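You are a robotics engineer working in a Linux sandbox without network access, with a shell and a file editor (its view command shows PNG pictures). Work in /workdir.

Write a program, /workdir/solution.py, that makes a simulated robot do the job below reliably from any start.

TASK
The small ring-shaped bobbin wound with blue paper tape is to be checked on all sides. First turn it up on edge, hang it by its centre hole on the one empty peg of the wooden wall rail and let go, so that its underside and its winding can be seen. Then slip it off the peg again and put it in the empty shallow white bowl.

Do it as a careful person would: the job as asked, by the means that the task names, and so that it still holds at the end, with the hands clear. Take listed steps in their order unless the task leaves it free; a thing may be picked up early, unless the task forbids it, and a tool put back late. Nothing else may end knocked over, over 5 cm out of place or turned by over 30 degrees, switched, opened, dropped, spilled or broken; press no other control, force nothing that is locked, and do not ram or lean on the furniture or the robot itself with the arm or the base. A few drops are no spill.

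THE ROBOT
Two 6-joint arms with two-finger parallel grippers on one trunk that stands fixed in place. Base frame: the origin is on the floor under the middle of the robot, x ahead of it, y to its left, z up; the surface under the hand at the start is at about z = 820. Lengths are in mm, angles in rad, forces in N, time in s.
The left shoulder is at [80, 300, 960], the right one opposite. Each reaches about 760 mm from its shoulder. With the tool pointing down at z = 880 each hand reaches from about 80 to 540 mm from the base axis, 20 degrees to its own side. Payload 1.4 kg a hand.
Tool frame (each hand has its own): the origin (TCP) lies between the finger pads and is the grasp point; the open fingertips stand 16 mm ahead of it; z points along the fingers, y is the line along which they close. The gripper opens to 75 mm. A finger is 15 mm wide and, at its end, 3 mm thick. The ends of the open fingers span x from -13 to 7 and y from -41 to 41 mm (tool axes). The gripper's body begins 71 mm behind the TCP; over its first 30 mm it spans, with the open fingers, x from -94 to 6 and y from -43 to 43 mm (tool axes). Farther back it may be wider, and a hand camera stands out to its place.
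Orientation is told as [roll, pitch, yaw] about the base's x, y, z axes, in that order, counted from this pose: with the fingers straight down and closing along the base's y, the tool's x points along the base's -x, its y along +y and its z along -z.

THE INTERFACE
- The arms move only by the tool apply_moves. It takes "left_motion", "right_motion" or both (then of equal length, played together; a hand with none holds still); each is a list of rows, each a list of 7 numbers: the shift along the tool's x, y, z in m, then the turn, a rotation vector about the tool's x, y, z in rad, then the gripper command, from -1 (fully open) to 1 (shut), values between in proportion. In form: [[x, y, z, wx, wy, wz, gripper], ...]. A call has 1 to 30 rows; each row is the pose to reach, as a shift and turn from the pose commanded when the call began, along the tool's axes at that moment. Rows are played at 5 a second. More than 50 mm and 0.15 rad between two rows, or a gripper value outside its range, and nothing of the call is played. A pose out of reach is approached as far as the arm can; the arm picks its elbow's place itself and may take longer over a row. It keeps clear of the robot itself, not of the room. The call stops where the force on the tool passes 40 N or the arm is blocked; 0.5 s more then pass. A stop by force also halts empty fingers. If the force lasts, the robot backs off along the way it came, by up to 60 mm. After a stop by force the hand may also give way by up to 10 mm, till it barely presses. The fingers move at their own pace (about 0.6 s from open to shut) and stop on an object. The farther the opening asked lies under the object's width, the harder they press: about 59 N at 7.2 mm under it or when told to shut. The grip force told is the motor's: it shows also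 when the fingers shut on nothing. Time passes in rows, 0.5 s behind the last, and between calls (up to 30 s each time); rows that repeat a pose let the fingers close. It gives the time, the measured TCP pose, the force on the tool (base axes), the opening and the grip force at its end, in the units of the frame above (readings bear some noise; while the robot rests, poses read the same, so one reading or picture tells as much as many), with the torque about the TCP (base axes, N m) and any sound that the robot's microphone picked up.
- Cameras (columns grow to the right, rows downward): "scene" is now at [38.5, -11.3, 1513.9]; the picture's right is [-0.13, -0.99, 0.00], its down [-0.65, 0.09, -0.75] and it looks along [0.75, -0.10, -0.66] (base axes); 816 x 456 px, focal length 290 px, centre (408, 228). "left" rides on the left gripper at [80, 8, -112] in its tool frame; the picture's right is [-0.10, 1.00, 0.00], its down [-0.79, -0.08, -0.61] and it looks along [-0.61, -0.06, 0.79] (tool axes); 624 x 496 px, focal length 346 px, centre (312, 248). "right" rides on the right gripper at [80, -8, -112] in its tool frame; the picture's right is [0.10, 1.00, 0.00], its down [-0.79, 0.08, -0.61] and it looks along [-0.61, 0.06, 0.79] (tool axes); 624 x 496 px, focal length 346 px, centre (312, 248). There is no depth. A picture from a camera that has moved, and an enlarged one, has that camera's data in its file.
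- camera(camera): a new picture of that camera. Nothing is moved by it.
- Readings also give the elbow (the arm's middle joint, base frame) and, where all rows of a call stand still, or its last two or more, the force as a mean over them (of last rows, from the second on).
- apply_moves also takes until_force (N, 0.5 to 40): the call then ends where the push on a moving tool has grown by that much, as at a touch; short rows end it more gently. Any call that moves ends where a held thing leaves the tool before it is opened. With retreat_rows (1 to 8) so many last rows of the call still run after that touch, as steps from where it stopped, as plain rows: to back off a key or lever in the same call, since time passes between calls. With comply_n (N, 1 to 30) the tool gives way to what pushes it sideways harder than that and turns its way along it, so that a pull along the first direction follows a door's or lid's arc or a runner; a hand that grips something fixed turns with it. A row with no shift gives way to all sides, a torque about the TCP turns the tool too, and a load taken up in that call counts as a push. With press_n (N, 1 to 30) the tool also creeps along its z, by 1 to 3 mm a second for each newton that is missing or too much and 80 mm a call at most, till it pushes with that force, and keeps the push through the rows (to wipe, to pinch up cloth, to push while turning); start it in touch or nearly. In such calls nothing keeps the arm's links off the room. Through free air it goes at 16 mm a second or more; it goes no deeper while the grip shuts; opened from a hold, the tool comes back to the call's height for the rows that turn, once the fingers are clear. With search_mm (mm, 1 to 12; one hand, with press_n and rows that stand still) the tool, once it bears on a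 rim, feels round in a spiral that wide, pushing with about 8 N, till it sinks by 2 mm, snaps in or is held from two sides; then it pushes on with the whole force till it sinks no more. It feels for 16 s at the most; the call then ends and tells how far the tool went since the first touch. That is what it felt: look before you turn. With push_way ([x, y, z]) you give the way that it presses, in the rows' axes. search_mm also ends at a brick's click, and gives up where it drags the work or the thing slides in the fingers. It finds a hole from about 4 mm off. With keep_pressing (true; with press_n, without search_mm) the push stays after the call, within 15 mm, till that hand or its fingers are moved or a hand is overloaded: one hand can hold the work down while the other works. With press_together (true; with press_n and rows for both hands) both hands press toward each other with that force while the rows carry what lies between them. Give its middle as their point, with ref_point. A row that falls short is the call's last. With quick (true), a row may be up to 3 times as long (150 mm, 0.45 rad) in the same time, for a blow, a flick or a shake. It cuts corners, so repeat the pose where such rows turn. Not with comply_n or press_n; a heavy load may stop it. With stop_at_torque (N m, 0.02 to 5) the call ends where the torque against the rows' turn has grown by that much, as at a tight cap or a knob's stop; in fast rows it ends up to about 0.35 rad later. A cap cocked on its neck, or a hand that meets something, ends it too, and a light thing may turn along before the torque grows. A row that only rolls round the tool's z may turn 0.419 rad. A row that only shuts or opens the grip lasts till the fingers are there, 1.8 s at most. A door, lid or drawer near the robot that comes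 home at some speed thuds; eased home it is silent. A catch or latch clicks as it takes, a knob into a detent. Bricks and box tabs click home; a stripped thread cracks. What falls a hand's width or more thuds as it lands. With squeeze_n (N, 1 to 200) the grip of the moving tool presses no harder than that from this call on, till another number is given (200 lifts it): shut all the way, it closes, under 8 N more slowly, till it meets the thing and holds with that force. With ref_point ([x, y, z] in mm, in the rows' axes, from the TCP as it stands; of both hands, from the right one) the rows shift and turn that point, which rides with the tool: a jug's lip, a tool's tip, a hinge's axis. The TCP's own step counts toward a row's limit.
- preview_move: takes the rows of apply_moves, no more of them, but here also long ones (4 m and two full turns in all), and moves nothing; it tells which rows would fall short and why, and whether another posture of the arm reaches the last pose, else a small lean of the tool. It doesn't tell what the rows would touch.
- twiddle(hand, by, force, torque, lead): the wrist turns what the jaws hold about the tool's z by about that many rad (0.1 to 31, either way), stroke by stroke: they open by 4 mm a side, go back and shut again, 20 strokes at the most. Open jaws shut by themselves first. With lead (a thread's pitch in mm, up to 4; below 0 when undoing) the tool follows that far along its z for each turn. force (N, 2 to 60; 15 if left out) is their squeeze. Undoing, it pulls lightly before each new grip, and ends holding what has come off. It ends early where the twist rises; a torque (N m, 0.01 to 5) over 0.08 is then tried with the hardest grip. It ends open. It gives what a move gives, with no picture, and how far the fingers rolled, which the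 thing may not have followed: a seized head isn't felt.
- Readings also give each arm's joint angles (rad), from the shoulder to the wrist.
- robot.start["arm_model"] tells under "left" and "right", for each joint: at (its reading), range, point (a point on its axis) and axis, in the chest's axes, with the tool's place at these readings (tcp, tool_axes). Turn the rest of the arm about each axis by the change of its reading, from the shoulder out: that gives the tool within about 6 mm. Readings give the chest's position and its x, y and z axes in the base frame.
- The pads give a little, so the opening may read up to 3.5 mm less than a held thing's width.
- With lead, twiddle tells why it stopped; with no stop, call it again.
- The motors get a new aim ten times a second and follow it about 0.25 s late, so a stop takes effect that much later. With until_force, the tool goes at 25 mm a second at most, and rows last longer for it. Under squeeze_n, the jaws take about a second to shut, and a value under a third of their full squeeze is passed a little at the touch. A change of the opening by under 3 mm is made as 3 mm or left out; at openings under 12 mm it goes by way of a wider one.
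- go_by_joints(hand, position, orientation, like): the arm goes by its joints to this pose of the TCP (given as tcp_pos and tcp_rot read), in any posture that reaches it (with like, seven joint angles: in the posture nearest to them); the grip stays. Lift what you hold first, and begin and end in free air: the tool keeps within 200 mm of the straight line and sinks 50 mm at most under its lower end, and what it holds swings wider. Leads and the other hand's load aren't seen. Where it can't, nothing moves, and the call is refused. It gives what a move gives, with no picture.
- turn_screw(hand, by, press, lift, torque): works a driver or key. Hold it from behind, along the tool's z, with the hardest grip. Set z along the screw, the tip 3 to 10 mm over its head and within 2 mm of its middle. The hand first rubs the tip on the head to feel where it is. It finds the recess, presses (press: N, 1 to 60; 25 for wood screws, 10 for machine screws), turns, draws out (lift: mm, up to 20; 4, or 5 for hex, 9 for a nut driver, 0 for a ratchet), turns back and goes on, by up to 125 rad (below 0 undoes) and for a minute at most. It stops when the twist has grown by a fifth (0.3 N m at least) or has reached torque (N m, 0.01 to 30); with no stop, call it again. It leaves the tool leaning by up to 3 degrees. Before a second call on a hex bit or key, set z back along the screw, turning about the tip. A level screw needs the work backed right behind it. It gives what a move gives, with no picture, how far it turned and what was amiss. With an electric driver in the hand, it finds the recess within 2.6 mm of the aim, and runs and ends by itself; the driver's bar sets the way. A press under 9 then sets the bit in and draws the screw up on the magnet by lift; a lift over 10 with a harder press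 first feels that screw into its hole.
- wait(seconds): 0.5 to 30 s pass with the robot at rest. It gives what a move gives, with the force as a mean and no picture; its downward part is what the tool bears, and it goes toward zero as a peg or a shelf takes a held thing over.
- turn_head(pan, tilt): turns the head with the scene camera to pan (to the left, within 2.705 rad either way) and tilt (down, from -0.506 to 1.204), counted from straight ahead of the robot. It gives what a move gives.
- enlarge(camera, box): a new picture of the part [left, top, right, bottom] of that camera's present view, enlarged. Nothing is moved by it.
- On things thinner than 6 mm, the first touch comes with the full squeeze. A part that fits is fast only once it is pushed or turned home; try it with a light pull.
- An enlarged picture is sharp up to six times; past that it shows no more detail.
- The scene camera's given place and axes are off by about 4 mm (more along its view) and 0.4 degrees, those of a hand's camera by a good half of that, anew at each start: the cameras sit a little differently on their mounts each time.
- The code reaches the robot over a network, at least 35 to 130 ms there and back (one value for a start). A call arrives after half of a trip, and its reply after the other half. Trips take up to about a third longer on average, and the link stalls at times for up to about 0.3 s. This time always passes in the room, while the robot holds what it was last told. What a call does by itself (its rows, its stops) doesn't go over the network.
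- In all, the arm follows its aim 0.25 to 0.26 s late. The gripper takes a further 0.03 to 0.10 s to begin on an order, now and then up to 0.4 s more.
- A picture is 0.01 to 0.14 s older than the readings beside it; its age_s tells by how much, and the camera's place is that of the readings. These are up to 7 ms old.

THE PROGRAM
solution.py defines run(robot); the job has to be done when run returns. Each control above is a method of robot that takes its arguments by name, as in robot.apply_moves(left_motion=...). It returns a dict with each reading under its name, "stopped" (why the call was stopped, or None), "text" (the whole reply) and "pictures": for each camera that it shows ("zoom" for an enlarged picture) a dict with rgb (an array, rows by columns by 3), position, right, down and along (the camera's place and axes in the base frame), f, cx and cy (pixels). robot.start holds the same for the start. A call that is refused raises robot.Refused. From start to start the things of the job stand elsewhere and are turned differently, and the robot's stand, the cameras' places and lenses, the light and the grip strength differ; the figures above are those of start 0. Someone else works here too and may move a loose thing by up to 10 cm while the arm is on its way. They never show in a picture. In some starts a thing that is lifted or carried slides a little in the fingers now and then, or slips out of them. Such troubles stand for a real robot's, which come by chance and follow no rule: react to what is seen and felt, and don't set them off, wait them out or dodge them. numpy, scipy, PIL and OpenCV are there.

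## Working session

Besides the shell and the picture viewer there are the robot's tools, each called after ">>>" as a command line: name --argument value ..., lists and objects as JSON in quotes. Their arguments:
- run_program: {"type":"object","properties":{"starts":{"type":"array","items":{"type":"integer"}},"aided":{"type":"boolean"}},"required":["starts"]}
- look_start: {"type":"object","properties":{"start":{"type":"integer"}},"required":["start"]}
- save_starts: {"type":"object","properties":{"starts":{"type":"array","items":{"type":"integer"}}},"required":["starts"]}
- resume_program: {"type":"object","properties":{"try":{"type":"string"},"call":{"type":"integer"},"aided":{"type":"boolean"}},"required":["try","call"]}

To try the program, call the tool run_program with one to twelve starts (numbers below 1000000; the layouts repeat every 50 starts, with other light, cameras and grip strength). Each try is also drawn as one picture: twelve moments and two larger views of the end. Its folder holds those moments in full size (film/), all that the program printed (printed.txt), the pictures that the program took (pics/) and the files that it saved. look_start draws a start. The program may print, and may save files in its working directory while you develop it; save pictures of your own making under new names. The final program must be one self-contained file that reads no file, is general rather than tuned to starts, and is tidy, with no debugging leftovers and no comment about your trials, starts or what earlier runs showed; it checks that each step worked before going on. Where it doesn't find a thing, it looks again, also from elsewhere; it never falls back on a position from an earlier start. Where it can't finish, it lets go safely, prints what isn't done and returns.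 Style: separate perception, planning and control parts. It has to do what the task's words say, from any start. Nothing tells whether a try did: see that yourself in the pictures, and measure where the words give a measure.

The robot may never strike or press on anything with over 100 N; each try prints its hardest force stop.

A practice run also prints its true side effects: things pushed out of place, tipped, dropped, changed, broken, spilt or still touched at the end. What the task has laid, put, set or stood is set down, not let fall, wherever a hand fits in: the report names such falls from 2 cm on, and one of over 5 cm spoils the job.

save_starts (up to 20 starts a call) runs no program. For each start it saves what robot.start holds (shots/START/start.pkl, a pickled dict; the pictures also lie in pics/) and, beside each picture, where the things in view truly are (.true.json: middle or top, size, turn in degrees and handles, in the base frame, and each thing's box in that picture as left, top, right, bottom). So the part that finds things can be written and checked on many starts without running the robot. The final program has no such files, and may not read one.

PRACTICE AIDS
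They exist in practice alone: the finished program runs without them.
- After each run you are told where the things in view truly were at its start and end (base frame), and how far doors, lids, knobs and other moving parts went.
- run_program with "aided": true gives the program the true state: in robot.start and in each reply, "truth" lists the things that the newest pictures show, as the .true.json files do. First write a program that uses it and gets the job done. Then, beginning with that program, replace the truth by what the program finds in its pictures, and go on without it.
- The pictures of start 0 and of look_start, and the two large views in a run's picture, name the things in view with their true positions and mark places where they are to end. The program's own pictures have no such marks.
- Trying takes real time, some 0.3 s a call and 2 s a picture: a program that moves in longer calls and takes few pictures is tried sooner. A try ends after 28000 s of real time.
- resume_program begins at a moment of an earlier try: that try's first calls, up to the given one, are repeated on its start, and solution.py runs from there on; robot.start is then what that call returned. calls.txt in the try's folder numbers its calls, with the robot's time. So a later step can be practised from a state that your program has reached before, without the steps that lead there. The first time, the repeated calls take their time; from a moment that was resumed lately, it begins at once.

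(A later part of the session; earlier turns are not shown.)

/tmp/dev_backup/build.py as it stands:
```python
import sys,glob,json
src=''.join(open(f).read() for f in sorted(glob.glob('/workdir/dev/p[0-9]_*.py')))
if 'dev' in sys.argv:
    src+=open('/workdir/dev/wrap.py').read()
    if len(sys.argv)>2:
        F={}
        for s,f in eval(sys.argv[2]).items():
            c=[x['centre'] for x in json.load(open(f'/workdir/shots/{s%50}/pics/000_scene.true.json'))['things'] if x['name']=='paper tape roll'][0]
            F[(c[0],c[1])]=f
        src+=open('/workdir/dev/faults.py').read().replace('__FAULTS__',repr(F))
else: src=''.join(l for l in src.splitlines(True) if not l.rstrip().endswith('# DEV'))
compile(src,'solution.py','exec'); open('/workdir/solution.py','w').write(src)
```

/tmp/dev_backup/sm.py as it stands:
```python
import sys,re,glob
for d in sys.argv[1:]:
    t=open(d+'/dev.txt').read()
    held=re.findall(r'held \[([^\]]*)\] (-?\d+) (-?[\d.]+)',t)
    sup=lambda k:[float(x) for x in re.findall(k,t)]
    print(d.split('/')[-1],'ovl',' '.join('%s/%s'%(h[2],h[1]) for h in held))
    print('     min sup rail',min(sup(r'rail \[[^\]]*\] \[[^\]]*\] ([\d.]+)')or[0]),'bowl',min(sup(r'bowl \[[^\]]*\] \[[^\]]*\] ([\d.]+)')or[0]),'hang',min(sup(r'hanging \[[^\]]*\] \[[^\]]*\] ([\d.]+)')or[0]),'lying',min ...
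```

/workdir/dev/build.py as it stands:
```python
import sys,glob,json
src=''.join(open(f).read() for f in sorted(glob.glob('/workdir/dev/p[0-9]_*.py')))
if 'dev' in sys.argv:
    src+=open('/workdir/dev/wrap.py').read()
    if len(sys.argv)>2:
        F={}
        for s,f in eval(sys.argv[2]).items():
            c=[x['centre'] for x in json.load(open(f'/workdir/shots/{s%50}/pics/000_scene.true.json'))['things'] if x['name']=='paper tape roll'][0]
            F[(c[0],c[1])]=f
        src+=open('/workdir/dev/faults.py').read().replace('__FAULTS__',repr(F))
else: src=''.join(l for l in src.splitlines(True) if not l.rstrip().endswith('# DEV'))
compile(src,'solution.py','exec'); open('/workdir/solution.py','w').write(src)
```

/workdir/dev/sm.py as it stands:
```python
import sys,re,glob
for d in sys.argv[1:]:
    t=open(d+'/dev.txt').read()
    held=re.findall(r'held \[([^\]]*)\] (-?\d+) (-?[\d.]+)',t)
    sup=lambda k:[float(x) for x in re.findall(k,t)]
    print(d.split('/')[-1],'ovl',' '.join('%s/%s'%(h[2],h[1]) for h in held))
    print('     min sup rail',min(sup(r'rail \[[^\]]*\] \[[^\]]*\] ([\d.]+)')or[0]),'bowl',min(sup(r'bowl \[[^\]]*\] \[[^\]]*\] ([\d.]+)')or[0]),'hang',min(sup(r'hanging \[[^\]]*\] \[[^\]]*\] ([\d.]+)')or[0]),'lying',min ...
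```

```bash
cd /workdir && python3 dev/sm.py runs/018_start*; grep -h "head bobbin" runs/018_start*/dev.txt | awk '{print $NF}' | tr '\n' ' '; cd dev && python3 build.py && cd .. && echo && wc -l solution.py && grep -n "DEV\|open(\|truth\|import " solution.py; awk 'length>100' solution.py | wc -l; md5sum solution.py; cp solution.py /tmp/final_candidate.py
```

```text
018_start100 ovl 13.0/22 11.9/21 12.0/21 12.1/21 11.9/21 11.8/21 11.5/21 16.5/25 16.3/25 16.4/25 16.6/25 16.6/25 16.8/25
     min sup rail 0.76 bowl 0.72 hang 0.92 lying 0.93 mount [0.99] []
018_start151 ovl 13.1/22 12.3/21 12.4/21 12.4/21 12.3/21 12.0/21 16.1/32 16.1/33 16.3/33 16.5/33 16.6/33
     min sup rail 0.8 bowl 0.76 hang 0.93 lying 0.96 mount [0.91] []
018_start202 ovl 13.0/21 11.9/21 11.9/21 12.0/21 12.0/21 11.9/21 11.5/21 15.7/21 15.4/21 15.4/21 16.1/21 16.1/21
     min sup rail 0.84 bowl 0.8 hang 0.87 lying 0.96 mount [0.99] []
018_start253 ovl 12.1/22 7.0/22 7.2/23 7.3/23 7.2/23 7.0/23 6.7/22 16.1/21 16.1/21 16.1/20 16.1/24 16.2/24
     min sup rail 0.81 bowl 0.84 hang 0.89 lying 0.96 mount [0.99] []
018_start305 ovl 11.1/22 9.1/21 9.2/21 9.3/22 9.8/22 9.5/22 16.3/21 15.8/21 15.4/21 15.3/21 17.2/21 17.5/21
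     min sup rail 0.8 bowl 0.84 hang 0.89 lying 0.95 mount [0.98] []
018_start356 ovl 12.2/21 11.7/21 11.6/21 11.6/21 11.5/21 10.9/20 16.1/21 16.0/21 16.0/20 16.7/21 16.7/21
     min sup rail 0.8 bowl 0.83 hang 0.88 lying 0.93 mount [0.99] []
018_start408 ovl 11.2/21 11.2/21 11.2/21 11.0/21 10.7/21 10.3/21 15.0/21 15.2/21 15.4/21 14.8/21 14.7/21
     min sup rail 0.77 bowl 0.84 hang 0.9 lying 0.95 mount [0.97] []
018_start459 ovl 12.6/22 11.7/21 11.6/21 11.5/21 11.5/21 11.4/21 16.2/21 15.8/20 16.1/20 16.7/21 17.3/21
     min sup rail 0.82 bowl 0.82 hang 0.9 lying 0.95 mount [0.99] []
018_start513 ovl 12.4/22 11.5/21 11.5/21 11.5/21 11.3/21 11.0/21 15.6/35 15.5/35 15.6/35 15.7/35 15.6/35
     min sup rail 0.8 bowl 0.69 hang 0.91 lying 0.96 mount [0.97] []
018_start567 ovl 12.5/22 11.8/21 12.0/21 12.0/21 11.7/21 11.4/21 11.1/21 15.3/21 15.2/21 15.4/21 15.2/21 15.1/21
     min sup rail 0.81 bowl 0.86 hang 0.9 lying 0.92 mount [0.99] []
018_start618 ovl 13.0/21 12.1/21 12.3/21 12.2/21 12.0/21 11.2/20 16.1/21 16.2/21 16.2/21 12.4/18 12.4/18
     min sup rail 0.83 bowl 0.84 hang 0.87 lying 0.98 mount [0.97] []
018_start674 ovl 12.2/22 10.9/21 11.2/22 11.2/22 11.2/22 11.0/22 10.8/22 15.4/21 15.3/21 15.3/21 16.2/21 16.1/21
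     min sup rail 0.79 bowl 0.83 hang 0.91 lying 0.96 mount [0.95] []
0.96 0.93 0.95 0.7 0.96 0.94 0.95 0.94 0.95 0.94 0.97 0.94 0.97 0.84 0.95 0.93 0.96 0.95 0.96 0.94 0.96 0.94 0.97 0.94 
1425 solution.py
7:from copy import copy
8:from dataclasses import dataclass
9:from functools import cached_property
10:from itertools import chain, cycle
12:import cv2
13:import numpy as np
14:from scipy.ndimage import map_coordinates
15:from scipy.spatial.transform import Rotation
1108:    def open(self, width):
1205:        arm.open(BOWL_OPENING if sunk else GRASP_OPENING)
1302:        arm.open(BOWL_OPENING)
1332:        arm.open(BOWL_OPENING)
1356:            arm.open(GRASP_OPENING)
1391:            arm.open(BOWL_OPENING)
0
1736e49e54dcd6ca89a1d6e9a6a638b5  solution.py
```

>>> run_program --starts '[40,41,42,43,44,45,46,47,48,49]'

```text
start 40: the program ran to its end; ended at 141 s after 88 calls; force stops 0; side effects: none; picture: runs/019_start40/film.png
truly, at the start (base frame, mm): paper tape roll middle [619.0, 166.0, 827.0], turned 12.0 degrees; fourth tape peg top [750.0, 345.0, 1119.0], turned -90.0 degrees; bead dish top [414.0, -75.0, 827.0], turned -2.0 degrees; stirring stick middle [510.0, -245.0, 821.0], turned -6.0 degrees; yellow card leaf middle [365.0, 353.0, 764.0], turned to 158.0 degrees (shut 180.0, open 0.0); folded card middle [365.0, 350.0, 750.0], turned -95.0 degrees; cotton rag middle [493.0, -427.0, 821.0], its own corners [[386.0, -330.0, 821.0], [394.0, -528.0, 821.0], [593.0, -520.0, 821.0], [585.0, -323.0, 821.0]], 100% lying open; paint cup middle [530.0, -170.0, 851.0], turned -90.0 degrees; green card leaf middle [360.0, 478.0, 764.0], turned to 158.0 degrees (shut 180.0, open 0.0); folded card middle [360.0, 475.0,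 750.0], turned -87.0 degrees; bead dish middle [414.0, -75.0, 842.0], turned -2.0 degrees; card tag middle [210.0, 350.0, 750.0], turned -81.0 degrees; top right craft chest drawer middle [492.0, -359.0, 661.0], slid to 0.0 (shut 0.0, open 343.0); card tag middle [220.0, 435.0, 750.0], turned -94.0 degrees; seal embosser ram middle [646.0, 325.0, 771.0], slid to 0.0 (shut 0.0, open 6.0); water jug middle [673.0, -289.0, 883.0], turned 70.0 degrees
truly, at the end (base frame, mm): paper tape roll middle [415.0, -74.0, 834.0], turned -35.0 degrees; fourth tape peg top [750.0, 345.0, 1119.0], turned -90.0 degrees; bead dish top [414.0, -75.0, 827.0], turned -2.0 degrees; stirring stick middle [510.0, -245.0, 821.0], turned -6.0 degrees; cotton rag middle [493.0, -427.0, 821.0], its own corners [[386.0, -330.0, 821.0], [394.0, -528.0, 821.0], [593.0, -520.0, 821.0], [585.0, -323.0, 821.0]], 100% lying open; paint cup middle [530.0, -170.0, 851.0], turned -90.0 degrees; bead dish middle [414.0, -75.0, 842.0], turned -2.0 degrees; yellow card leaf middle [365.0, 353.0, 764.0], turned to 158.0 degrees (shut 180.0, open 0.0); folded card middle [365.0, 350.0, 750.0], turned -95.0 degrees; top right craft chest drawer middle [492.0, -359.0, 661.0], slid to 0.0 (shut 0.0, open 343.0); green card leaf middle [360.0, 478.0, 764.0], turned to 158.0 degrees (shut 180.0, open 0.0); water jug middle [673.0, -289.0, 883.0], turned 70.0 degrees; folded card middle [360.0, 475.0, 750.0], turned -87.0 degrees; card tag middle [210.0, 350.0, 750.0], turned -81.0 degrees; card tag middle [220.0, 435.0, 750.0], turned -94.0 degrees; water mister middle [730.0, -370.0, 878.0], turned -90.0 degrees
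truly, parts that move: yellow card leaf turns from 180 (shut) to 0 (open) degrees: 158 at the start, 158 to 158 on the way, 158 at the end; green card leaf turns from 180 (shut) to 0 (open) degrees: 158 at the start, 158 to 158 on the way, 158 at the end; top right craft chest drawer slides from 0 (shut) to 343 (open) mm: 0 at the start, 0 to 0 on the way, 0 at the end; seal embosser ram slides from 0 (shut) to 6 (open) mm: 0 at the start, 0 to 0 on the way, 0 at the end; seal embosser lever turns from 0 (shut) to 24 (open) degrees: -0 at the start, -0 to -0 on the way, -0 at the end; top left craft chest drawer slides from 0 (shut) to 343 (open) mm: 0 at the start, 0 to 0 on the way, 0 at the end; mister button slides from 0 (shut) to 7 (open) mm: -0 at the start, -0 to -0 on the way, -0 at the end; corner rounder lever turns from 0 (shut) to 24 (open) degrees: -0 at the start, -0 to -0 on the way, -0 at the end
Done: the bobbin has hung on the peg and now lies in the bowl.

start 41: the program ran to its end; ended at 117 s after 77 calls; force stops 0; side effects: none; picture: runs/019_start41/film.png
truly, at the start (base frame, mm): paper tape roll middle [495.0, 107.0, 827.0], turned 90.0 degrees; fourth tape peg top [750.0, 345.0, 1119.0], turned -90.0 degrees; bead dish top [436.0, -46.0, 827.0], turned -1.0 degrees; stirring stick middle [387.0, -245.0, 821.0], turned -6.0 degrees; paint cup middle [407.0, -170.0, 851.0], turned -90.0 degrees; yellow card leaf middle [365.0, 353.0, 764.0], turned to 158.0 degrees (shut 180.0, open 0.0); folded card middle [365.0, 350.0, 750.0], turned -95.0 degrees; cotton rag middle [493.0, -427.0, 821.0], its own corners [[386.0, -330.0, 821.0], [394.0, -528.0, 821.0], [593.0, -520.0, 821.0], [585.0, -323.0, 821.0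]], 100% lying open; green card leaf middle [360.0, 478.0, 764.0], turned to 158.0 degrees (shut 180.0, open 0.0); folded card middle [360.0, 475.0, 750.0], turned -87.0 degrees; card tag middle [210.0, 350.0, 750.0], turned -81.0 degrees; top right craft chest drawer middle [492.0, -359.0, 661.0], slid to 0.0 (shut 0.0, open 343.0); bead dish middle [436.0, -46.0, 842.0], turned -1.0 degrees; card tag middle [220.0, 435.0, 750.0], turned -94.0 degrees; seal embosser ram middle [646.0, 325.0, 771.0], slid to 0.0 (shut 0.0, open 6.0); water jug middle [673.0, -289.0, 883.0], turned 70.0 degrees
truly, at the end (base frame, mm): paper tape roll middle [435.0, -44.0, 834.0], turned 66.0 degrees; fourth tape peg top [750.0, 345.0, 1119.0], turned -90.0 degrees; bead dish top [436.0, -46.0, 827.0], turned -1.0 degrees; stirring stick middle [387.0, -245.0, 821.0], turned -6.0 degrees; paint cup middle [407.0, -170.0, 851.0], turned -90.0 degrees; cotton rag middle [493.0, -427.0, 821.0], its own corners [[386.0, -330.0, 821.0], [394.0, -528.0, 821.0], [593.0, -520.0, 821.0], [585.0, -323.0, 821.0]], 100% lying open; yellow card leaf middle [365.0, 353.0, 764.0], turned to 158.0 degrees (shut 180.0, open 0.0); folded card middle [365.0, 350.0, 750.0], turned -95.0 degrees; top right craft chest drawer middle [492.0, -359.0, 661.0], slid to 0.0 (shut 0.0, open 343.0); bead dish middle [436.0, -46.0, 842.0], turned -1.0 degrees; green card leaf middle [360.0, 478.0, 764.0], turned to 158.0 degrees (shut 180.0, open 0.0); folded card middle [360.0, 475.0, 750.0], turned -87.0 degrees; water jug middle [673.0, -289.0, 883.0], turned 70.0 degrees; card tag middle [210.0, 350.0, 750.0], turned -81.0 degrees; card tag middle [220.0, 435.0, 750.0], turned -94.0 degrees; seal embosser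 lever middle [691.0, 323.0, 819.0], turned to -0.0 degrees (shut 0.0, open 24.0)
truly, parts that move: yellow card leaf turns from 180 (shut) to 0 (open) degrees: 158 at the start, 158 to 158 on the way, 158 at the end; green card leaf turns from 180 (shut) to 0 (open) degrees: 158 at the start, 158 to 158 on the way, 158 at the end; top right craft chest drawer slides from 0 (shut) to 343 (open) mm: 0 at the start, 0 to 0 on the way, 0 at the end; seal embosser ram slides from 0 (shut) to 6 (open) mm: 0 at the start, 0 to 0 on the way, 0 at the end; top left craft chest drawer slides from 0 (shut) to 343 (open) mm: 0 at the start, 0 to 0 on the way, 0 at the end; seal embosser lever turns from 0 (shut) to 24 (open) degrees: -0 at the start, -0 to -0 on the way, -0 at the end; corner rounder lever turns from 0 (shut) to 24 (open) degrees: -0 at the start, -0 to -0 on the way, -0 at the end
Done: the bobbin has hung on the peg and now lies in the bowl.

start 42: the program ran to its end; ended at 144 s after 94 calls; force stops 0; side effects: none; picture: runs/019_start42/film.png
truly, at the start (base frame, mm): paper tape roll middle [437.0, 88.0, 827.0], turned -140.0 degrees; fourth tape peg top [800.0, 345.0, 1119.0], turned -90.0 degrees; bead dish top [622.0, -105.0, 827.0], turned -79.0 degrees; stirring stick middle [457.0, -245.0, 821.0], turned -6.0 degrees; yellow card leaf middle [415.0, 353.0, 764.0], turned to 158.0 degrees (shut 180.0, open 0.0); folded card middle [415.0, 350.0, 750.0], turned -95.0 degrees; paint cup middle [477.0, -170.0, 851.0], turned -90.0 degrees; card tag middle [260.0, 350.0, 750.0], turned -81.0 degrees; cotton rag middle [543.0, -427.0, 821.0], its own corners [[436.0, -330.0, 821.0], [444.0, -528.0, 821.0], [643.0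, -520.0, 821.0], [635.0, -323.0, 821.0]], 100% lying open; green card leaf middle [410.0, 478.0, 764.0], turned to 158.0 degrees (shut 180.0, open 0.0); folded card middle [410.0, 475.0, 750.0], turned -87.0 degrees; card tag middle [270.0, 435.0, 750.0], turned -94.0 degrees; top right craft chest drawer middle [542.0, -359.0, 661.0], slid to 0.0 (shut 0.0, open 343.0); card tag middle [265.0, 515.0, 750.0], turned -84.0 degrees; bead dish middle [622.0, -105.0, 842.0], turned -79.0 degrees; ink pad lid middle [485.0, 585.0, 762.0], turned -78.0 degrees
truly, at the end (base frame, mm): paper tape roll middle [789.0, 346.0, 1103.0], turned -90.0 degrees; fourth tape peg top [800.0, 345.0, 1119.0], turned -90.0 degrees; bead dish top [622.0, -105.0, 827.0], turned -79.0 degrees; stirring stick middle [457.0, -245.0, 821.0], turned -6.0 degrees; paint cup middle [477.0, -170.0, 851.0], turned -90.0 degrees; cotton rag middle [543.0, -427.0, 821.0], its own corners [[436.0, -330.0, 821.0], [444.0, -528.0, 821.0], [643.0, -520.0, 821.0], [635.0, -323.0, 821.0]], 100% lying open; yellow card leaf middle [415.0, 353.0, 764.0], turned to 158.0 degrees (shut 180.0, open 0.0); folded card middle [415.0, 350.0, 750.0], turned -95.0 degrees; green card leaf middle [410.0, 478.0, 764.0], turned to 158.0 degrees (shut 180.0, open 0.0); card tag middle [260.0, 350.0, 750.0], turned -81.0 degrees; folded card middle [410.0, 475.0, 750.0], turned -87.0 degrees; top right craft chest drawer middle [542.0, -359.0, 661.0], slid to 0.0 (shut 0.0, open 343.0); card tag middle [270.0, 435.0, 750.0], turned -94.0 degrees; bead dish middle [622.0, -105.0, 842.0], turned -79.0 degrees; card tag middle [265.0, 515.0, 750.0], turned -84.0 degrees; water jug middle [723.0, -289.0, 883.0], turned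 70.0 degrees
truly, parts that move: yellow card leaf turns from 180 (shut) to 0 (open) degrees: 158 at the start, 158 to 158 on the way, 158 at the end; green card leaf turns from 180 (shut) to 0 (open) degrees: 158 at the start, 158 to 158 on the way, 158 at the end; top right craft chest drawer slides from 0 (shut) to 343 (open) mm: 0 at the start, 0 to 0 on the way, 0 at the end; top left craft chest drawer slides from 0 (shut) to 343 (open) mm: 0 at the start, 0 to 0 on the way, 0 at the end; seal embosser lever turns from 0 (shut) to 24 (open) degrees: -0 at the start, -0 to -0 on the way, -0 at the end; corner rounder lever turns from 0 (shut) to 24 (open) degrees: -0 at the start, -0 to -0 on the way, -0 at the end
Setback: the place is out of reach.
Setback: the place is out of reach.
Setback: the place is out of reach.
Setback: the place is out of reach.
Setback: the place is out of reach.
Setback: the place is out of reach.
Setback: the place is out of reach.
Setback: the place is out of reach.
Not done: the bobbin was not seen to lie in the bowl.

start 43: the program ran to its end; ended at 117 s after 79 calls; force stops 0; side effects: none; picture: runs/019_start43/film.png
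truly, at the start (base frame, mm): paper tape roll middle [445.0, 126.0, 827.0], turned 169.0 degrees; fourth tape peg top [750.0, 395.0, 1119.0], turned -90.0 degrees; bead dish top [490.0, 8.0, 827.0], turned 6.0 degrees; stirring stick middle [402.0, -195.0, 821.0], turned -6.0 degrees; cotton rag middle [493.0, -377.0, 821.0], its own corners [[386.0, -280.0, 821.0], [394.0, -478.0, 821.0], [593.0, -470.0, 821.0], [585.0, -273.0, 821.0]], 100% lying open; yellow card leaf middle [365.0, 403.0, 764.0], turned to 158.0 degrees (shut 180.0, open 0.0); folded card middle [365.0, 400.0, 750.0], turned -95.0 degrees; paint cup middle [422.0, -120.0, 851.0], turned -90.0 degrees; top right craft chest drawer middle [492.0, -309.0, 661.0], slid to 0.0 (shut 0.0, open 343.0); card tag middle [210.0, 400.0, 750.0], turned -81.0 degrees; green card leaf middle [360.0, 528.0, 764.0], turned to 158.0 degrees (shut 180.0, open 0.0); folded card middle [360.0, 525.0, 750.0], turned -87.0 degrees; seal embosser ram middle [646.0, 375.0, 771.0], slid to 0.0 (shut 0.0, open 6.0); water jug middle [673.0, -239.0, 883.0], turned 70.0 degrees; seal embosser middle [665.0, 374.0, 776.0], turned -93.0 degrees; seal embosser lever middle [691.0, 373.0, 819.0], turned to -0.0 degrees (shut 0.0, open 24.0)
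truly, at the end (base frame, mm): paper tape roll middle [488.0, 9.0, 834.0], turned 143.0 degrees; fourth tape peg top [750.0, 395.0, 1119.0], turned -90.0 degrees; bead dish top [490.0, 8.0, 827.0], turned 6.0 degrees; stirring stick middle [402.0, -195.0, 821.0], turned -6.0 degrees; cotton rag middle [493.0, -377.0, 821.0], its own corners [[386.0, -280.0, 821.0], [394.0, -478.0, 821.0], [593.0, -470.0, 821.0], [585.0, -273.0, 821.0]], 100% lying open; paint cup middle [422.0, -120.0, 851.0], turned -90.0 degrees; yellow card leaf middle [365.0, 403.0, 764.0], turned to 158.0 degrees (shut 180.0, open 0.0); folded card middle [365.0, 400.0, 750.0], turned -95.0 degrees; top right craft chest drawer middle [492.0, -309.0, 661.0], slid to 0.0 (shut 0.0, open 343.0); water jug middle [673.0, -239.0, 883.0], turned 70.0 degrees; green card leaf middle [360.0, 528.0, 764.0], turned to 158.0 degrees (shut 180.0, open 0.0); folded card middle [360.0, 525.0, 750.0], turned -87.0 degrees; card tag middle [210.0, 400.0, 750.0], turned -81.0 degrees; bead dish middle [490.0, 8.0, 842.0], turned 6.0 degrees; card tag middle [220.0, 485.0, 750.0], turned -94.0 degrees; sponge middle [700.0, -420.0, 836.0]
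truly, parts that move: yellow card leaf turns from 180 (shut) to 0 (open) degrees: 158 at the start, 158 to 158 on the way, 158 at the end; top right craft chest drawer slides from 0 (shut) to 343 (open) mm: 0 at the start, 0 to 0 on the way, 0 at the end; green card leaf turns from 180 (shut) to 0 (open) degrees: 158 at the start, 158 to 158 on the way, 158 at the end; seal embosser ram slides from 0 (shut) to 6 (open) mm: 0 at the start, 0 to 0 on the way, 0 at the end; seal embosser lever turns from 0 (shut) to 24 (open) degrees: -0 at the start, -0 to -0 on the way, -0 at the end; top left craft chest drawer slides from 0 (shut) to 343 (open) mm: 0 at the start, 0 to 0 on the way, 0 at the end; corner rounder lever turns from 0 (shut) to 24 (open) degrees: -0 at the start, -0 to -0 on the way, -0 at the end
Done: the bobbin has hung on the peg and now lies in the bowl.

start 44: the program ran to its end; ended at 114 s after 73 calls; force stops 0; side effects: none; picture: runs/019_start44/film.png
truly, at the start (base frame, mm): paper tape roll middle [456.0, 139.0, 827.0], turned 93.0 degrees; fourth tape peg top [750.0, 345.0, 1119.0], turned -90.0 degrees; bead dish top [427.0, 8.0, 827.0], turned -77.0 degrees; stirring stick middle [403.0, -245.0, 821.0], turned -6.0 degrees; paint cup middle [423.0, -170.0, 851.0], turned -90.0 degrees; yellow card leaf middle [365.0, 353.0, 764.0], turned to 158.0 degrees (shut 180.0, open 0.0); folded card middle [365.0, 350.0, 750.0], turned -95.0 degrees; cotton rag middle [493.0, -427.0, 821.0], its own corners [[386.0, -330.0, 821.0], [394.0, -528.0, 821.0], [593.0, -520.0, 821.0], [585.0, -323.0, 821.0]], 100% lying open; green card leaf middle [360.0, 478.0, 764.0], turned to 158.0 degrees (shut 180.0, open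 0.0); folded card middle [360.0, 475.0, 750.0], turned -87.0 degrees; card tag middle [210.0, 350.0, 750.0], turned -81.0 degrees; top right craft chest drawer middle [492.0, -359.0, 661.0], slid to 0.0 (shut 0.0, open 343.0); card tag middle [220.0, 435.0, 750.0], turned -94.0 degrees; seal embosser ram middle [646.0, 325.0, 771.0], slid to 0.0 (shut 0.0, open 6.0); water jug middle [673.0, -289.0, 883.0], turned 70.0 degrees; bead dish middle [427.0, 8.0, 842.0], turned -77.0 degrees
truly, at the end (base frame, mm): paper tape roll middle [425.0, 8.0, 834.0], turned 67.0 degrees; fourth tape peg top [750.0, 345.0, 1119.0], turned -90.0 degrees; bead dish top [426.0, 8.0, 827.0], turned -77.0 degrees; stirring stick middle [403.0, -245.0, 821.0], turned -6.0 degrees; paint cup middle [423.0, -170.0, 851.0], turned -90.0 degrees; cotton rag middle [493.0, -427.0, 821.0], its own corners [[386.0, -330.0, 821.0], [394.0, -528.0, 821.0], [593.0, -520.0, 821.0], [585.0, -323.0, 821.0]], 100% lying open; yellow card leaf middle [365.0, 353.0, 764.0], turned to 158.0 degrees (shut 180.0, open 0.0); folded card middle [365.0, 350.0, 750.0], turned -95.0 degrees; top right craft chest drawer middle [492.0, -359.0, 661.0], slid to 0.0 (shut 0.0, open 343.0); green card leaf middle [360.0, 478.0, 764.0], turned to 158.0 degrees (shut 180.0, open 0.0); folded card middle [360.0, 475.0, 750.0], turned -87.0 degrees; water jug middle [673.0, -289.0, 883.0], turned 70.0 degrees; card tag middle [210.0, 350.0, 750.0], turned -81.0 degrees; card tag middle [220.0, 435.0, 750.0], turned -94.0 degrees; bead dish middle [426.0, 8.0, 842.0], turned -77.0 degrees; seal embosser lever middle [691.0, 323.0, 819.0], turned to -0.0 degrees (shut 0.0, open 24.0)
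truly, parts that move: yellow card leaf turns from 180 (shut) to 0 (open) degrees: 158 at the start, 158 to 158 on the way, 158 at the end; green card leaf turns from 180 (shut) to 0 (open) degrees: 158 at the start, 158 to 158 on the way, 158 at the end; top right craft chest drawer slides from 0 (shut) to 343 (open) mm: 0 at the start, 0 to 0 on the way, 0 at the end; seal embosser ram slides from 0 (shut) to 6 (open) mm: 0 at the start, 0 to 0 on the way, 0 at the end; top left craft chest drawer slides from 0 (shut) to 343 (open) mm: 0 at the start, 0 to 0 on the way, 0 at the end; seal embosser lever turns from 0 (shut) to 24 (open) degrees: -0 at the start, -0 to -0 on the way, -0 at the end; corner rounder lever turns from 0 (shut) to 24 (open) degrees: -0 at the start, -0 to -0 on the way, -0 at the end
Done: the bobbin has hung on the peg and now lies in the bowl.

start 45: the program ran to its end; ended at 122 s after 79 calls; force stops 0; side effects: none; picture: runs/019_start45/film.png
truly, at the start (base frame, mm): paper tape roll middle [349.0, 77.0, 827.0], turned -164.0 degrees; fourth tape peg top [700.0, 345.0, 1119.0], turned -90.0 degrees; bead dish top [380.0, -45.0, 827.0], turned 74.0 degrees; stirring stick middle [375.0, -245.0, 821.0], turned -6.0 degrees; paint cup middle [395.0, -170.0, 851.0], turned -90.0 degrees; cotton rag middle [443.0, -427.0, 821.0], its own corners [[336.0, -330.0, 821.0], [344.0, -528.0, 821.0], [543.0, -520.0, 821.0], [535.0, -323.0, 821.0]], 100% lying open; yellow card leaf middle [315.0, 353.0, 764.0], turned to 158.0 degrees (shut 180.0, open 0.0); folded card middle [315.0, 350.0, 750.0], turned -95.0 degrees; seal embosser ram middle [596.0, 325.0, 771.0], slid to 0.0 (shut 0.0, open 6.0);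 water jug middle [623.0, -289.0, 883.0], turned 70.0 degrees; green card leaf middle [310.0, 478.0, 764.0], turned to 158.0 degrees (shut 180.0, open 0.0); folded card middle [310.0, 475.0, 750.0], turned -87.0 degrees; top right craft chest drawer middle [442.0, -359.0, 661.0], slid to 0.0 (shut 0.0, open 343.0); seal embosser lever middle [641.0, 323.0, 819.0], turned to -0.0 degrees (shut 0.0, open 24.0); seal embosser middle [615.0, 324.0, 776.0], turned -93.0 degrees; bead dish middle [380.0, -45.0, 842.0], turned 74.0 degrees
truly, at the end (base frame, mm): paper tape roll middle [378.0, -44.0, 834.0], turned 169.0 degrees; fourth tape peg top [700.0, 345.0, 1119.0], turned -90.0 degrees; bead dish top [380.0, -45.0, 827.0], turned 74.0 degrees; stirring stick middle [375.0, -245.0, 821.0], turned -6.0 degrees; paint cup middle [395.0, -170.0, 851.0], turned -90.0 degrees; cotton rag middle [443.0, -427.0, 821.0], its own corners [[336.0, -330.0, 821.0], [344.0, -528.0, 821.0], [543.0, -520.0, 821.0], [535.0, -323.0, 821.0]], 100% lying open; yellow card leaf middle [315.0, 353.0, 764.0], turned to 158.0 degrees (shut 180.0, open 0.0); water jug middle [623.0, -289.0, 883.0], turned 70.0 degrees; top right craft chest drawer middle [442.0, -359.0, 661.0], slid to 0.0 (shut 0.0, open 343.0); folded card middle [315.0, 350.0, 750.0], turned -95.0 degrees; bead dish middle [380.0, -45.0, 842.0], turned 74.0 degrees; green card leaf middle [310.0, 478.0, 764.0], turned to 158.0 degrees (shut 180.0, open 0.0); folded card middle [310.0, 475.0, 750.0], turned -87.0 degrees; seal embosser lever middle [641.0, 323.0, 819.0], turned to -0.0 degrees (shut 0.0, open 24.0); water mister middle [680.0, -370.0, 878.0], turned -90.0 degrees; glue bottle middle [650.0, -130.0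, 894.0], turned -82.0 degrees
truly, parts that move: yellow card leaf turns from 180 (shut) to 0 (open) degrees: 158 at the start, 158 to 158 on the way, 158 at the end; seal embosser ram slides from 0 (shut) to 6 (open) mm: 0 at the start, 0 to 0 on the way, 0 at the end; green card leaf turns from 180 (shut) to 0 (open) degrees: 158 at the start, 158 to 158 on the way, 158 at the end; top right craft chest drawer slides from 0 (shut) to 343 (open) mm: 0 at the start, 0 to 0 on the way, 0 at the end; seal embosser lever turns from 0 (shut) to 24 (open) degrees: -0 at the start, -0 to -0 on the way, -0 at the end; top left craft chest drawer slides from 0 (shut) to 343 (open) mm: 0 at the start, 0 to 0 on the way, 0 at the end; corner rounder lever turns from 0 (shut) to 24 (open) degrees: -0 at the start, -0 to -0 on the way, -0 at the end
Done: the bobbin has hung on the peg and now lies in the bowl.

start 46: the program ran to its end; ended at 113 s after 73 calls; force stops 0; side effects: none; picture: runs/019_start46/film.png
truly, at the start (base frame, mm): paper tape roll middle [506.0, 138.0, 827.0], turned 117.0 degrees; fourth tape peg top [750.0, 345.0, 1119.0], turned -90.0 degrees; bead dish top [421.0, 3.0, 827.0], turned -90.0 degrees; stirring stick middle [388.0, -245.0, 821.0], turned -6.0 degrees; yellow card leaf middle [365.0, 353.0, 764.0], turned to 158.0 degrees (shut 180.0, open 0.0); paint cup middle [408.0, -170.0, 851.0], turned -90.0 degrees; folded card middle [365.0, 350.0, 750.0], turned -95.0 degrees; cotton rag middle [493.0, -427.0, 821.0], its own corners [[386.0, -330.0, 821.0], [394.0, -528.0, 821.0], [593.0, -520.0, 821.0], [585.0, -323.0, 821.0]], 100% lying open; green card leaf middle [360.0, 478.0, 764.0], turned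 to 158.0 degrees (shut 180.0, open 0.0); folded card middle [360.0, 475.0, 750.0], turned -87.0 degrees; card tag middle [210.0, 350.0, 750.0], turned -81.0 degrees; top right craft chest drawer middle [492.0, -359.0, 661.0], slid to 0.0 (shut 0.0, open 343.0); card tag middle [220.0, 435.0, 750.0], turned -94.0 degrees; seal embosser ram middle [646.0, 325.0, 771.0], slid to 0.0 (shut 0.0, open 6.0); water jug middle [673.0, -289.0, 883.0], turned 70.0 degrees; seal embosser middle [665.0, 324.0, 776.0], turned -93.0 degrees
truly, at the end (base frame, mm): paper tape roll middle [419.0, 4.0, 834.0], turned 93.0 degrees; fourth tape peg top [750.0, 345.0, 1119.0], turned -90.0 degrees; bead dish top [421.0, 3.0, 827.0], turned -90.0 degrees; stirring stick middle [388.0, -245.0, 821.0], turned -6.0 degrees; paint cup middle [408.0, -170.0, 851.0], turned -90.0 degrees; cotton rag middle [493.0, -427.0, 821.0], its own corners [[386.0, -330.0, 821.0], [394.0, -528.0, 821.0], [593.0, -520.0, 821.0], [585.0, -323.0, 821.0]], 100% lying open; yellow card leaf middle [365.0, 353.0, 764.0], turned to 158.0 degrees (shut 180.0, open 0.0); folded card middle [365.0, 350.0, 750.0], turned -95.0 degrees; top right craft chest drawer middle [492.0, -359.0, 661.0], slid to 0.0 (shut 0.0, open 343.0); green card leaf middle [360.0, 478.0, 764.0], turned to 158.0 degrees (shut 180.0, open 0.0); folded card middle [360.0, 475.0, 750.0], turned -87.0 degrees; water jug middle [673.0, -289.0, 883.0], turned 70.0 degrees; card tag middle [210.0, 350.0, 750.0], turned -81.0 degrees; bead dish middle [421.0, 3.0, 842.0], turned -90.0 degrees; card tag middle [220.0, 435.0, 750.0], turned -94.0 degrees; seal embosser lever middle [691.0, 323.0, 819.0], turned to -0.0 degrees (shut 0.0,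 open 24.0)
truly, parts that move: yellow card leaf turns from 180 (shut) to 0 (open) degrees: 158 at the start, 158 to 158 on the way, 158 at the end; green card leaf turns from 180 (shut) to 0 (open) degrees: 158 at the start, 158 to 158 on the way, 158 at the end; top right craft chest drawer slides from 0 (shut) to 343 (open) mm: 0 at the start, 0 to 0 on the way, 0 at the end; seal embosser ram slides from 0 (shut) to 6 (open) mm: 0 at the start, 0 to 0 on the way, 0 at the end; seal embosser lever turns from 0 (shut) to 24 (open) degrees: -0 at the start, -0 to -0 on the way, -0 at the end; top left craft chest drawer slides from 0 (shut) to 343 (open) mm: 0 at the start, 0 to 0 on the way, 0 at the end; corner rounder lever turns from 0 (shut) to 24 (open) degrees: -0 at the start, -0 to -0 on the way, -0 at the end
Done: the bobbin has hung on the peg and now lies in the bowl.

start 47: the program ran to its end; ended at 117 s after 79 calls; force stops 0; side effects: none; picture: runs/019_start47/film.png
truly, at the start (base frame, mm): paper tape roll middle [445.0, 212.0, 827.0], turned -144.0 degrees; fourth tape peg top [800.0, 395.0, 1119.0], turned -90.0 degrees; bead dish top [513.0, 65.0, 827.0], turned -127.0 degrees; yellow card leaf middle [415.0, 403.0, 764.0], turned to 158.0 degrees (shut 180.0, open 0.0); folded card middle [415.0, 400.0, 750.0], turned -95.0 degrees; cotton rag middle [543.0, -377.0, 821.0], its own corners [[436.0, -280.0, 821.0], [444.0, -478.0, 821.0], [643.0, -470.0, 821.0], [635.0, -273.0, 821.0]], 100% lying open; stirring stick middle [510.0, -148.0, 821.0], turned -6.0 degrees; card tag middle [260.0, 400.0, 750.0], turned -81.0 degrees; green card leaf middle [410.0, 528.0, 764.0], turned to 158.0 degrees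 (shut 180.0, open 0.0); folded card middle [410.0, 525.0, 750.0], turned -87.0 degrees; card tag middle [270.0, 485.0, 750.0], turned -94.0 degrees; paint cup middle [530.0, -73.0, 851.0], turned -90.0 degrees; bead dish middle [513.0, 65.0, 842.0], turned -127.0 degrees; top right craft chest drawer middle [542.0, -309.0, 661.0], slid to 0.0 (shut 0.0, open 343.0); water jug middle [723.0, -239.0, 883.0], turned 70.0 degrees; seal embosser middle [715.0, 374.0, 776.0], turned -93.0 degrees
truly, at the end (base frame, mm): paper tape roll middle [511.0, 65.0, 834.0], turned -163.0 degrees; fourth tape peg top [800.0, 395.0, 1119.0], turned -90.0 degrees; bead dish top [513.0, 65.0, 827.0], turned -127.0 degrees; cotton rag middle [543.0, -377.0, 821.0], its own corners [[436.0, -280.0, 821.0], [444.0, -478.0, 821.0], [643.0, -470.0, 821.0], [635.0, -273.0, 821.0]], 100% lying open; stirring stick middle [510.0, -148.0, 821.0], turned -6.0 degrees; yellow card leaf middle [415.0, 403.0, 764.0], turned to 158.0 degrees (shut 180.0, open 0.0); folded card middle [415.0, 400.0, 750.0], turned -95.0 degrees; paint cup middle [530.0, -73.0, 851.0], turned -90.0 degrees; top right craft chest drawer middle [542.0, -309.0, 661.0], slid to 0.0 (shut 0.0, open 343.0); card tag middle [260.0, 400.0, 750.0], turned -81.0 degrees; green card leaf middle [410.0, 528.0, 764.0], turned to 158.0 degrees (shut 180.0, open 0.0); folded card middle [410.0, 525.0, 750.0], turned -87.0 degrees; card tag middle [270.0, 485.0, 750.0], turned -94.0 degrees; bead dish middle [513.0, 65.0, 842.0], turned -127.0 degrees; water jug middle [723.0, -239.0, 883.0], turned 70.0 degrees; card tag middle [265.0, 565.0, 750.0], turned -84.0 degrees
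truly, parts that move: yellow card leaf turns from 180 (shut) to 0 (open) degrees: 158 at the start, 158 to 158 on the way, 158 at the end; green card leaf turns from 180 (shut) to 0 (open) degrees: 158 at the start, 158 to 158 on the way, 158 at the end; top right craft chest drawer slides from 0 (shut) to 343 (open) mm: 0 at the start, 0 to 0 on the way, 0 at the end; seal embosser ram slides from 0 (shut) to 6 (open) mm: 0 at the start, 0 to 0 on the way, 0 at the end; seal embosser lever turns from 0 (shut) to 24 (open) degrees: -0 at the start, -0 to -0 on the way, -0 at the end; top left craft chest drawer slides from 0 (shut) to 343 (open) mm: 0 at the start, 0 to 0 on the way, 0 at the end; corner rounder lever turns from 0 (shut) to 24 (open) degrees: -0 at the start, -0 to -0 on the way, -0 at the end
Done: the bobbin has hung on the peg and now lies in the bowl.

start 48: the program ran to its end; ended at 119 s after 80 calls; force stops 0; side effects: none; picture: runs/019_start48/film.png
truly, at the start (base frame, mm): paper tape roll middle [447.0, 159.0, 827.0], turned 105.0 degrees; fourth tape peg top [800.0, 395.0, 1119.0], turned -90.0 degrees; bead dish top [443.0, 26.0, 827.0], turned -79.0 degrees; stirring stick middle [448.0, -195.0, 821.0], turned -6.0 degrees; yellow card leaf middle [415.0, 403.0, 764.0], turned to 158.0 degrees (shut 180.0, open 0.0); folded card middle [415.0, 400.0, 750.0], turned -95.0 degrees; cotton rag middle [543.0, -377.0, 821.0], its own corners [[436.0, -280.0, 821.0], [444.0, -478.0, 821.0], [643.0, -470.0, 821.0], [635.0, -273.0, 821.0]], 100% lying open; paint cup middle [468.0, -120.0, 851.0], turned -90.0 degrees; card tag middle [260.0, 400.0, 750.0], turned -81.0 degrees; green card leaf middle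 [410.0, 528.0, 764.0], turned to 158.0 degrees (shut 180.0, open 0.0); folded card middle [410.0, 525.0, 750.0], turned -87.0 degrees; card tag middle [270.0, 485.0, 750.0], turned -94.0 degrees; top right craft chest drawer middle [542.0, -309.0, 661.0], slid to 0.0 (shut 0.0, open 343.0); bead dish middle [443.0, 26.0, 842.0], turned -79.0 degrees; water jug middle [723.0, -239.0, 883.0], turned 70.0 degrees; seal embosser middle [715.0, 374.0, 776.0], turned -93.0 degrees
truly, at the end (base frame, mm): paper tape roll middle [441.0, 26.0, 834.0], turned 96.0 degrees; fourth tape peg top [800.0, 395.0, 1119.0], turned -90.0 degrees; bead dish top [443.0, 26.0, 827.0], turned -79.0 degrees; stirring stick middle [448.0, -195.0, 821.0], turned -6.0 degrees; cotton rag middle [543.0, -377.0, 821.0], its own corners [[436.0, -280.0, 821.0], [444.0, -478.0, 821.0], [643.0, -470.0, 821.0], [635.0, -273.0, 821.0]], 100% lying open; paint cup middle [468.0, -120.0, 851.0], turned -90.0 degrees; yellow card leaf middle [415.0, 403.0, 764.0], turned to 158.0 degrees (shut 180.0, open 0.0); folded card middle [415.0, 400.0, 750.0], turned -95.0 degrees; top right craft chest drawer middle [542.0, -309.0, 661.0], slid to 0.0 (shut 0.0, open 343.0); card tag middle [260.0, 400.0, 750.0], turned -81.0 degrees; green card leaf middle [410.0, 528.0, 764.0], turned to 158.0 degrees (shut 180.0, open 0.0); folded card middle [410.0, 525.0, 750.0], turned -87.0 degrees; card tag middle [270.0, 485.0, 750.0], turned -94.0 degrees; bead dish middle [443.0, 26.0, 842.0], turned -79.0 degrees; water jug middle [723.0, -239.0, 883.0], turned 70.0 degrees; card tag middle [265.0, 565.0, 750.0], turned -84.0 degrees
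truly, parts that move: yellow card leaf turns from 180 (shut) to 0 (open) degrees: 158 at the start, 158 to 158 on the way, 158 at the end; green card leaf turns from 180 (shut) to 0 (open) degrees: 158 at the start, 158 to 158 on the way, 158 at the end; top right craft chest drawer slides from 0 (shut) to 343 (open) mm: 0 at the start, 0 to 0 on the way, 0 at the end; seal embosser lever turns from 0 (shut) to 24 (open) degrees: -0 at the start, -0 to -0 on the way, -0 at the end; top left craft chest drawer slides from 0 (shut) to 343 (open) mm: 0 at the start, 0 to 0 on the way, 0 at the end; seal embosser ram slides from 0 (shut) to 6 (open) mm: 0 at the start, 0 to 0 on the way, 0 at the end; corner rounder lever turns from 0 (shut) to 24 (open) degrees: -0 at the start, -0 to -0 on the way, -0 at the end
Done: the bobbin has hung on the peg and now lies in the bowl.

start 49: the program ran to its end; ended at 117 s after 76 calls; force stops 0; side effects: none; picture: runs/019_start49/film.png
truly, at the start (base frame, mm): paper tape roll middle [433.0, 118.0, 827.0], turned -139.0 degrees; fourth tape peg top [800.0, 345.0, 1119.0], turned -90.0 degrees; bead dish top [554.0, -16.0, 827.0], turned 107.0 degrees; yellow card leaf middle [415.0, 353.0, 764.0], turned to 158.0 degrees (shut 180.0, open 0.0); folded card middle [415.0, 350.0, 750.0], turned -95.0 degrees; stirring stick middle [536.0, -245.0, 821.0], turned -6.0 degrees; card tag middle [260.0, 350.0, 750.0], turned -81.0 degrees; cotton rag middle [543.0, -427.0, 821.0], its own corners [[436.0, -330.0, 821.0], [444.0, -528.0, 821.0], [643.0, -520.0, 821.0], [635.0, -323.0, 821.0]], 100% lying open; paint cup middle [556.0, -170.0, 851.0], turned -90.0 degrees; green card leaf middle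 [410.0, 478.0, 764.0], turned to 158.0 degrees (shut 180.0, open 0.0); folded card middle [410.0, 475.0, 750.0], turned -87.0 degrees; card tag middle [270.0, 435.0, 750.0], turned -94.0 degrees; top right craft chest drawer middle [542.0, -359.0, 661.0], slid to 0.0 (shut 0.0, open 343.0); card tag middle [265.0, 515.0, 750.0], turned -84.0 degrees; ink pad lid middle [485.0, 585.0, 762.0], turned -78.0 degrees; bead dish middle [554.0, -16.0, 842.0], turned 107.0 degrees
truly, at the end (base frame, mm): paper tape roll middle [552.0, -15.0, 834.0], turned -147.0 degrees; fourth tape peg top [800.0, 345.0, 1119.0], turned -90.0 degrees; bead dish top [554.0, -16.0, 827.0], turned 107.0 degrees; stirring stick middle [536.0, -245.0, 821.0], turned -6.0 degrees; cotton rag middle [543.0, -427.0, 821.0], its own corners [[436.0, -330.0, 821.0], [444.0, -528.0, 821.0], [643.0, -520.0, 821.0], [635.0, -323.0, 821.0]], 100% lying open; paint cup middle [556.0, -170.0, 851.0], turned -90.0 degrees; yellow card leaf middle [415.0, 353.0, 764.0], turned to 158.0 degrees (shut 180.0, open 0.0); folded card middle [415.0, 350.0, 750.0], turned -95.0 degrees; green card leaf middle [410.0, 478.0, 764.0], turned to 158.0 degrees (shut 180.0, open 0.0); top right craft chest drawer middle [542.0, -359.0, 661.0], slid to 0.0 (shut 0.0, open 343.0); card tag middle [260.0, 350.0, 750.0], turned -81.0 degrees; folded card middle [410.0, 475.0, 750.0], turned -87.0 degrees; card tag middle [270.0, 435.0, 750.0], turned -94.0 degrees; bead dish middle [554.0, -16.0, 842.0], turned 107.0 degrees; water jug middle [723.0, -289.0, 883.0], turned 70.0 degrees; card tag middle [265.0, 515.0, 750.0], turned -84.0 degrees
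truly, parts that move: yellow card leaf turns from 180 (shut) to 0 (open) degrees: 158 at the start, 158 to 158 on the way, 158 at the end; green card leaf turns from 180 (shut) to 0 (open) degrees: 158 at the start, 158 to 158 on the way, 158 at the end; top right craft chest drawer slides from 0 (shut) to 343 (open) mm: 0 at the start, 0 to 0 on the way, 0 at the end; top left craft chest drawer slides from 0 (shut) to 343 (open) mm: 0 at the start, 0 to 0 on the way, 0 at the end; seal embosser lever turns from 0 (shut) to 24 (open) degrees: -0 at the start, -0 to -0 on the way, -0 at the end; corner rounder lever turns from 0 (shut) to 24 (open) degrees: -0 at the start, -0 to -0 on the way, -0 at the end
Done: the bobbin has hung on the peg and now lies in the bowl.
```

View /workdir/runs/019_start42/film.png

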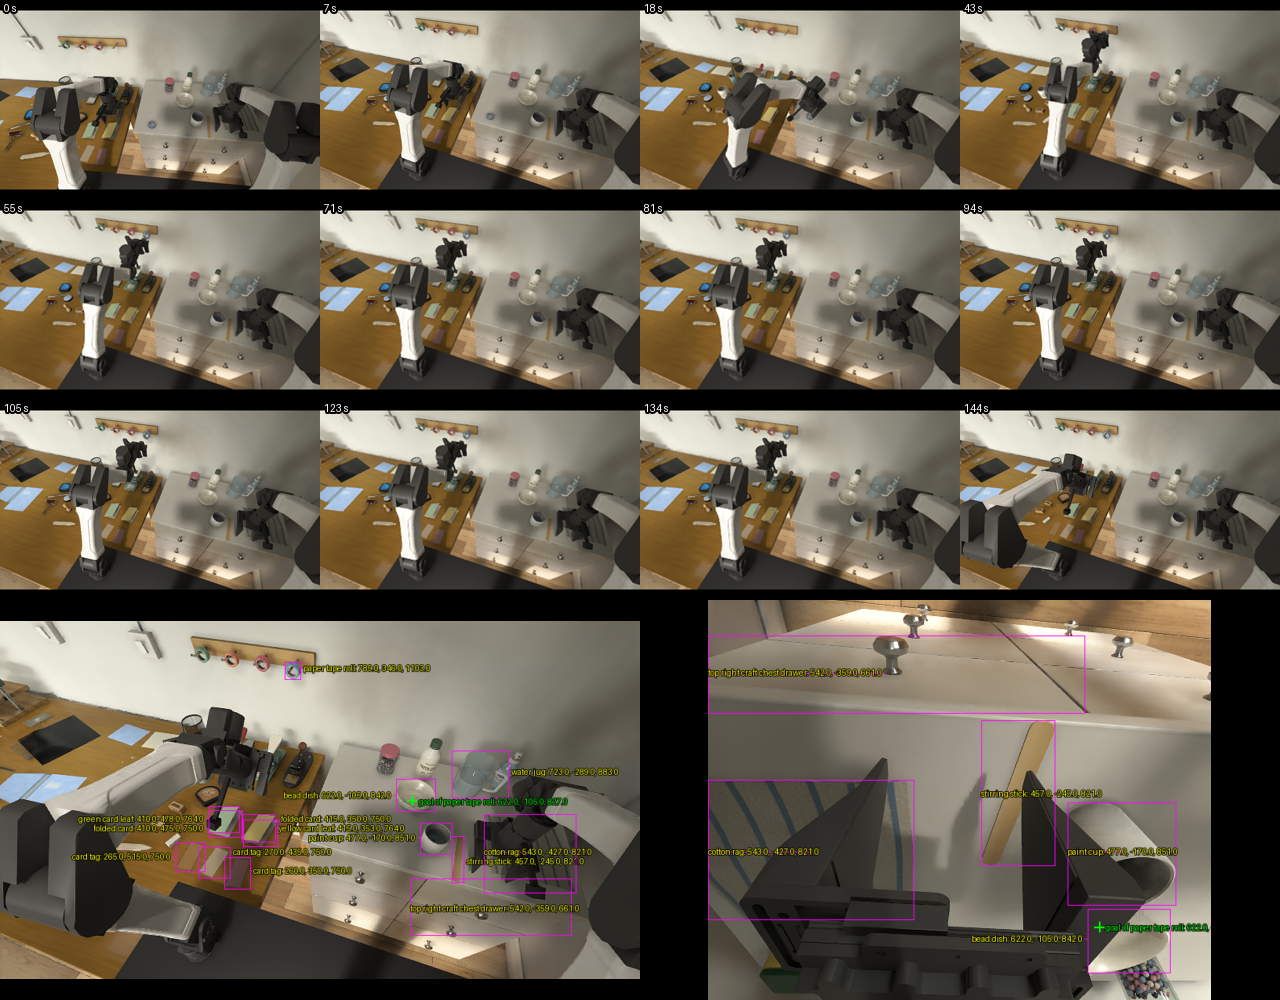

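>>> save_starts --starts '[40,41,42,43,44,45,46,47,48,49]'

```text
shots/40: start.pkl, pics/000_scene.true.json, pics/000_right.true.json, pics/000_left.true.json
shots/41: start.pkl, pics/000_scene.true.json, pics/000_right.true.json, pics/000_left.true.json
shots/42: start.pkl, pics/000_scene.true.json, pics/000_right.true.json, pics/000_left.true.json
shots/43: start.pkl, pics/000_scene.true.json, pics/000_right.true.json, pics/000_left.true.json
shots/44: start.pkl, pics/000_scene.true.json, pics/000_right.true.json, pics/000_left.true.json
shots/45: start.pkl, pics/000_scene.true.json, pics/000_right.true.json, pics/000_left.true.json
shots/46: start.pkl, pics/000_scene.true.json, pics/000_right.true.json, pics/000_left.true.json
shots/47: start.pkl, pics/000_scene.true.json, pics/000_right.true.json, pics/000_left.true.json
shots/48: start.pkl, pics/000_scene.true.json, pics/000_right.true.json, pics/000_left.true.json
shots/49: start.pkl, pics/000_scene.true.json, pics/000_right.true.json, pics/000_left.true.json
```

```bash
cd /workdir && md5sum solution.py && cat dev/t_plan.py
```

```text
1736e49e54dcd6ca89a1d6e9a6a638b5  solution.py
from lib import *
import time
class R:
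    def __init__(s,d): s.start=d
for s in range(40):
    d,T=start(s);arm=S.Arm(R(d));t=time.time()
    bowl=S.upright(T['bowl']+[0,0,36]);b=S.upright(T['ring']);peg=S.upright(T['peg']+[35,0,-4])
    g=S.plan_pick(arm,b,bowl);ax=g.R;p=S.pitch_of(ax)
    yaw=np.arctan2(-ax[0,1],ax[1,1])-arm.kinematics.bearing(b.p)
    pb=S.pitch_of(S.plan_at_bowl(arm,bowl,S.EASY_PITCH))
    D=lambda a:round(S.pitch_of(a)/S.DEG)
    print(s,'pick',D(ax),'sw',round(yaw/S.DEG),'clr',round(S.bowl_clearance(g,bowl)),'peg',D(S.plan_at_peg(arm,peg,.26,[S.STAND_OFF])),D(S.plan_at_peg(arm,peg,p,S.ALONG_PEG)),D(S.plan_at_peg(arm,peg,pb,S.ALONG_PEG)),'bowl',round(pb/S.DEG),round(time.time()-t,1),end=' | ' if s%2==0 else '\n')
```

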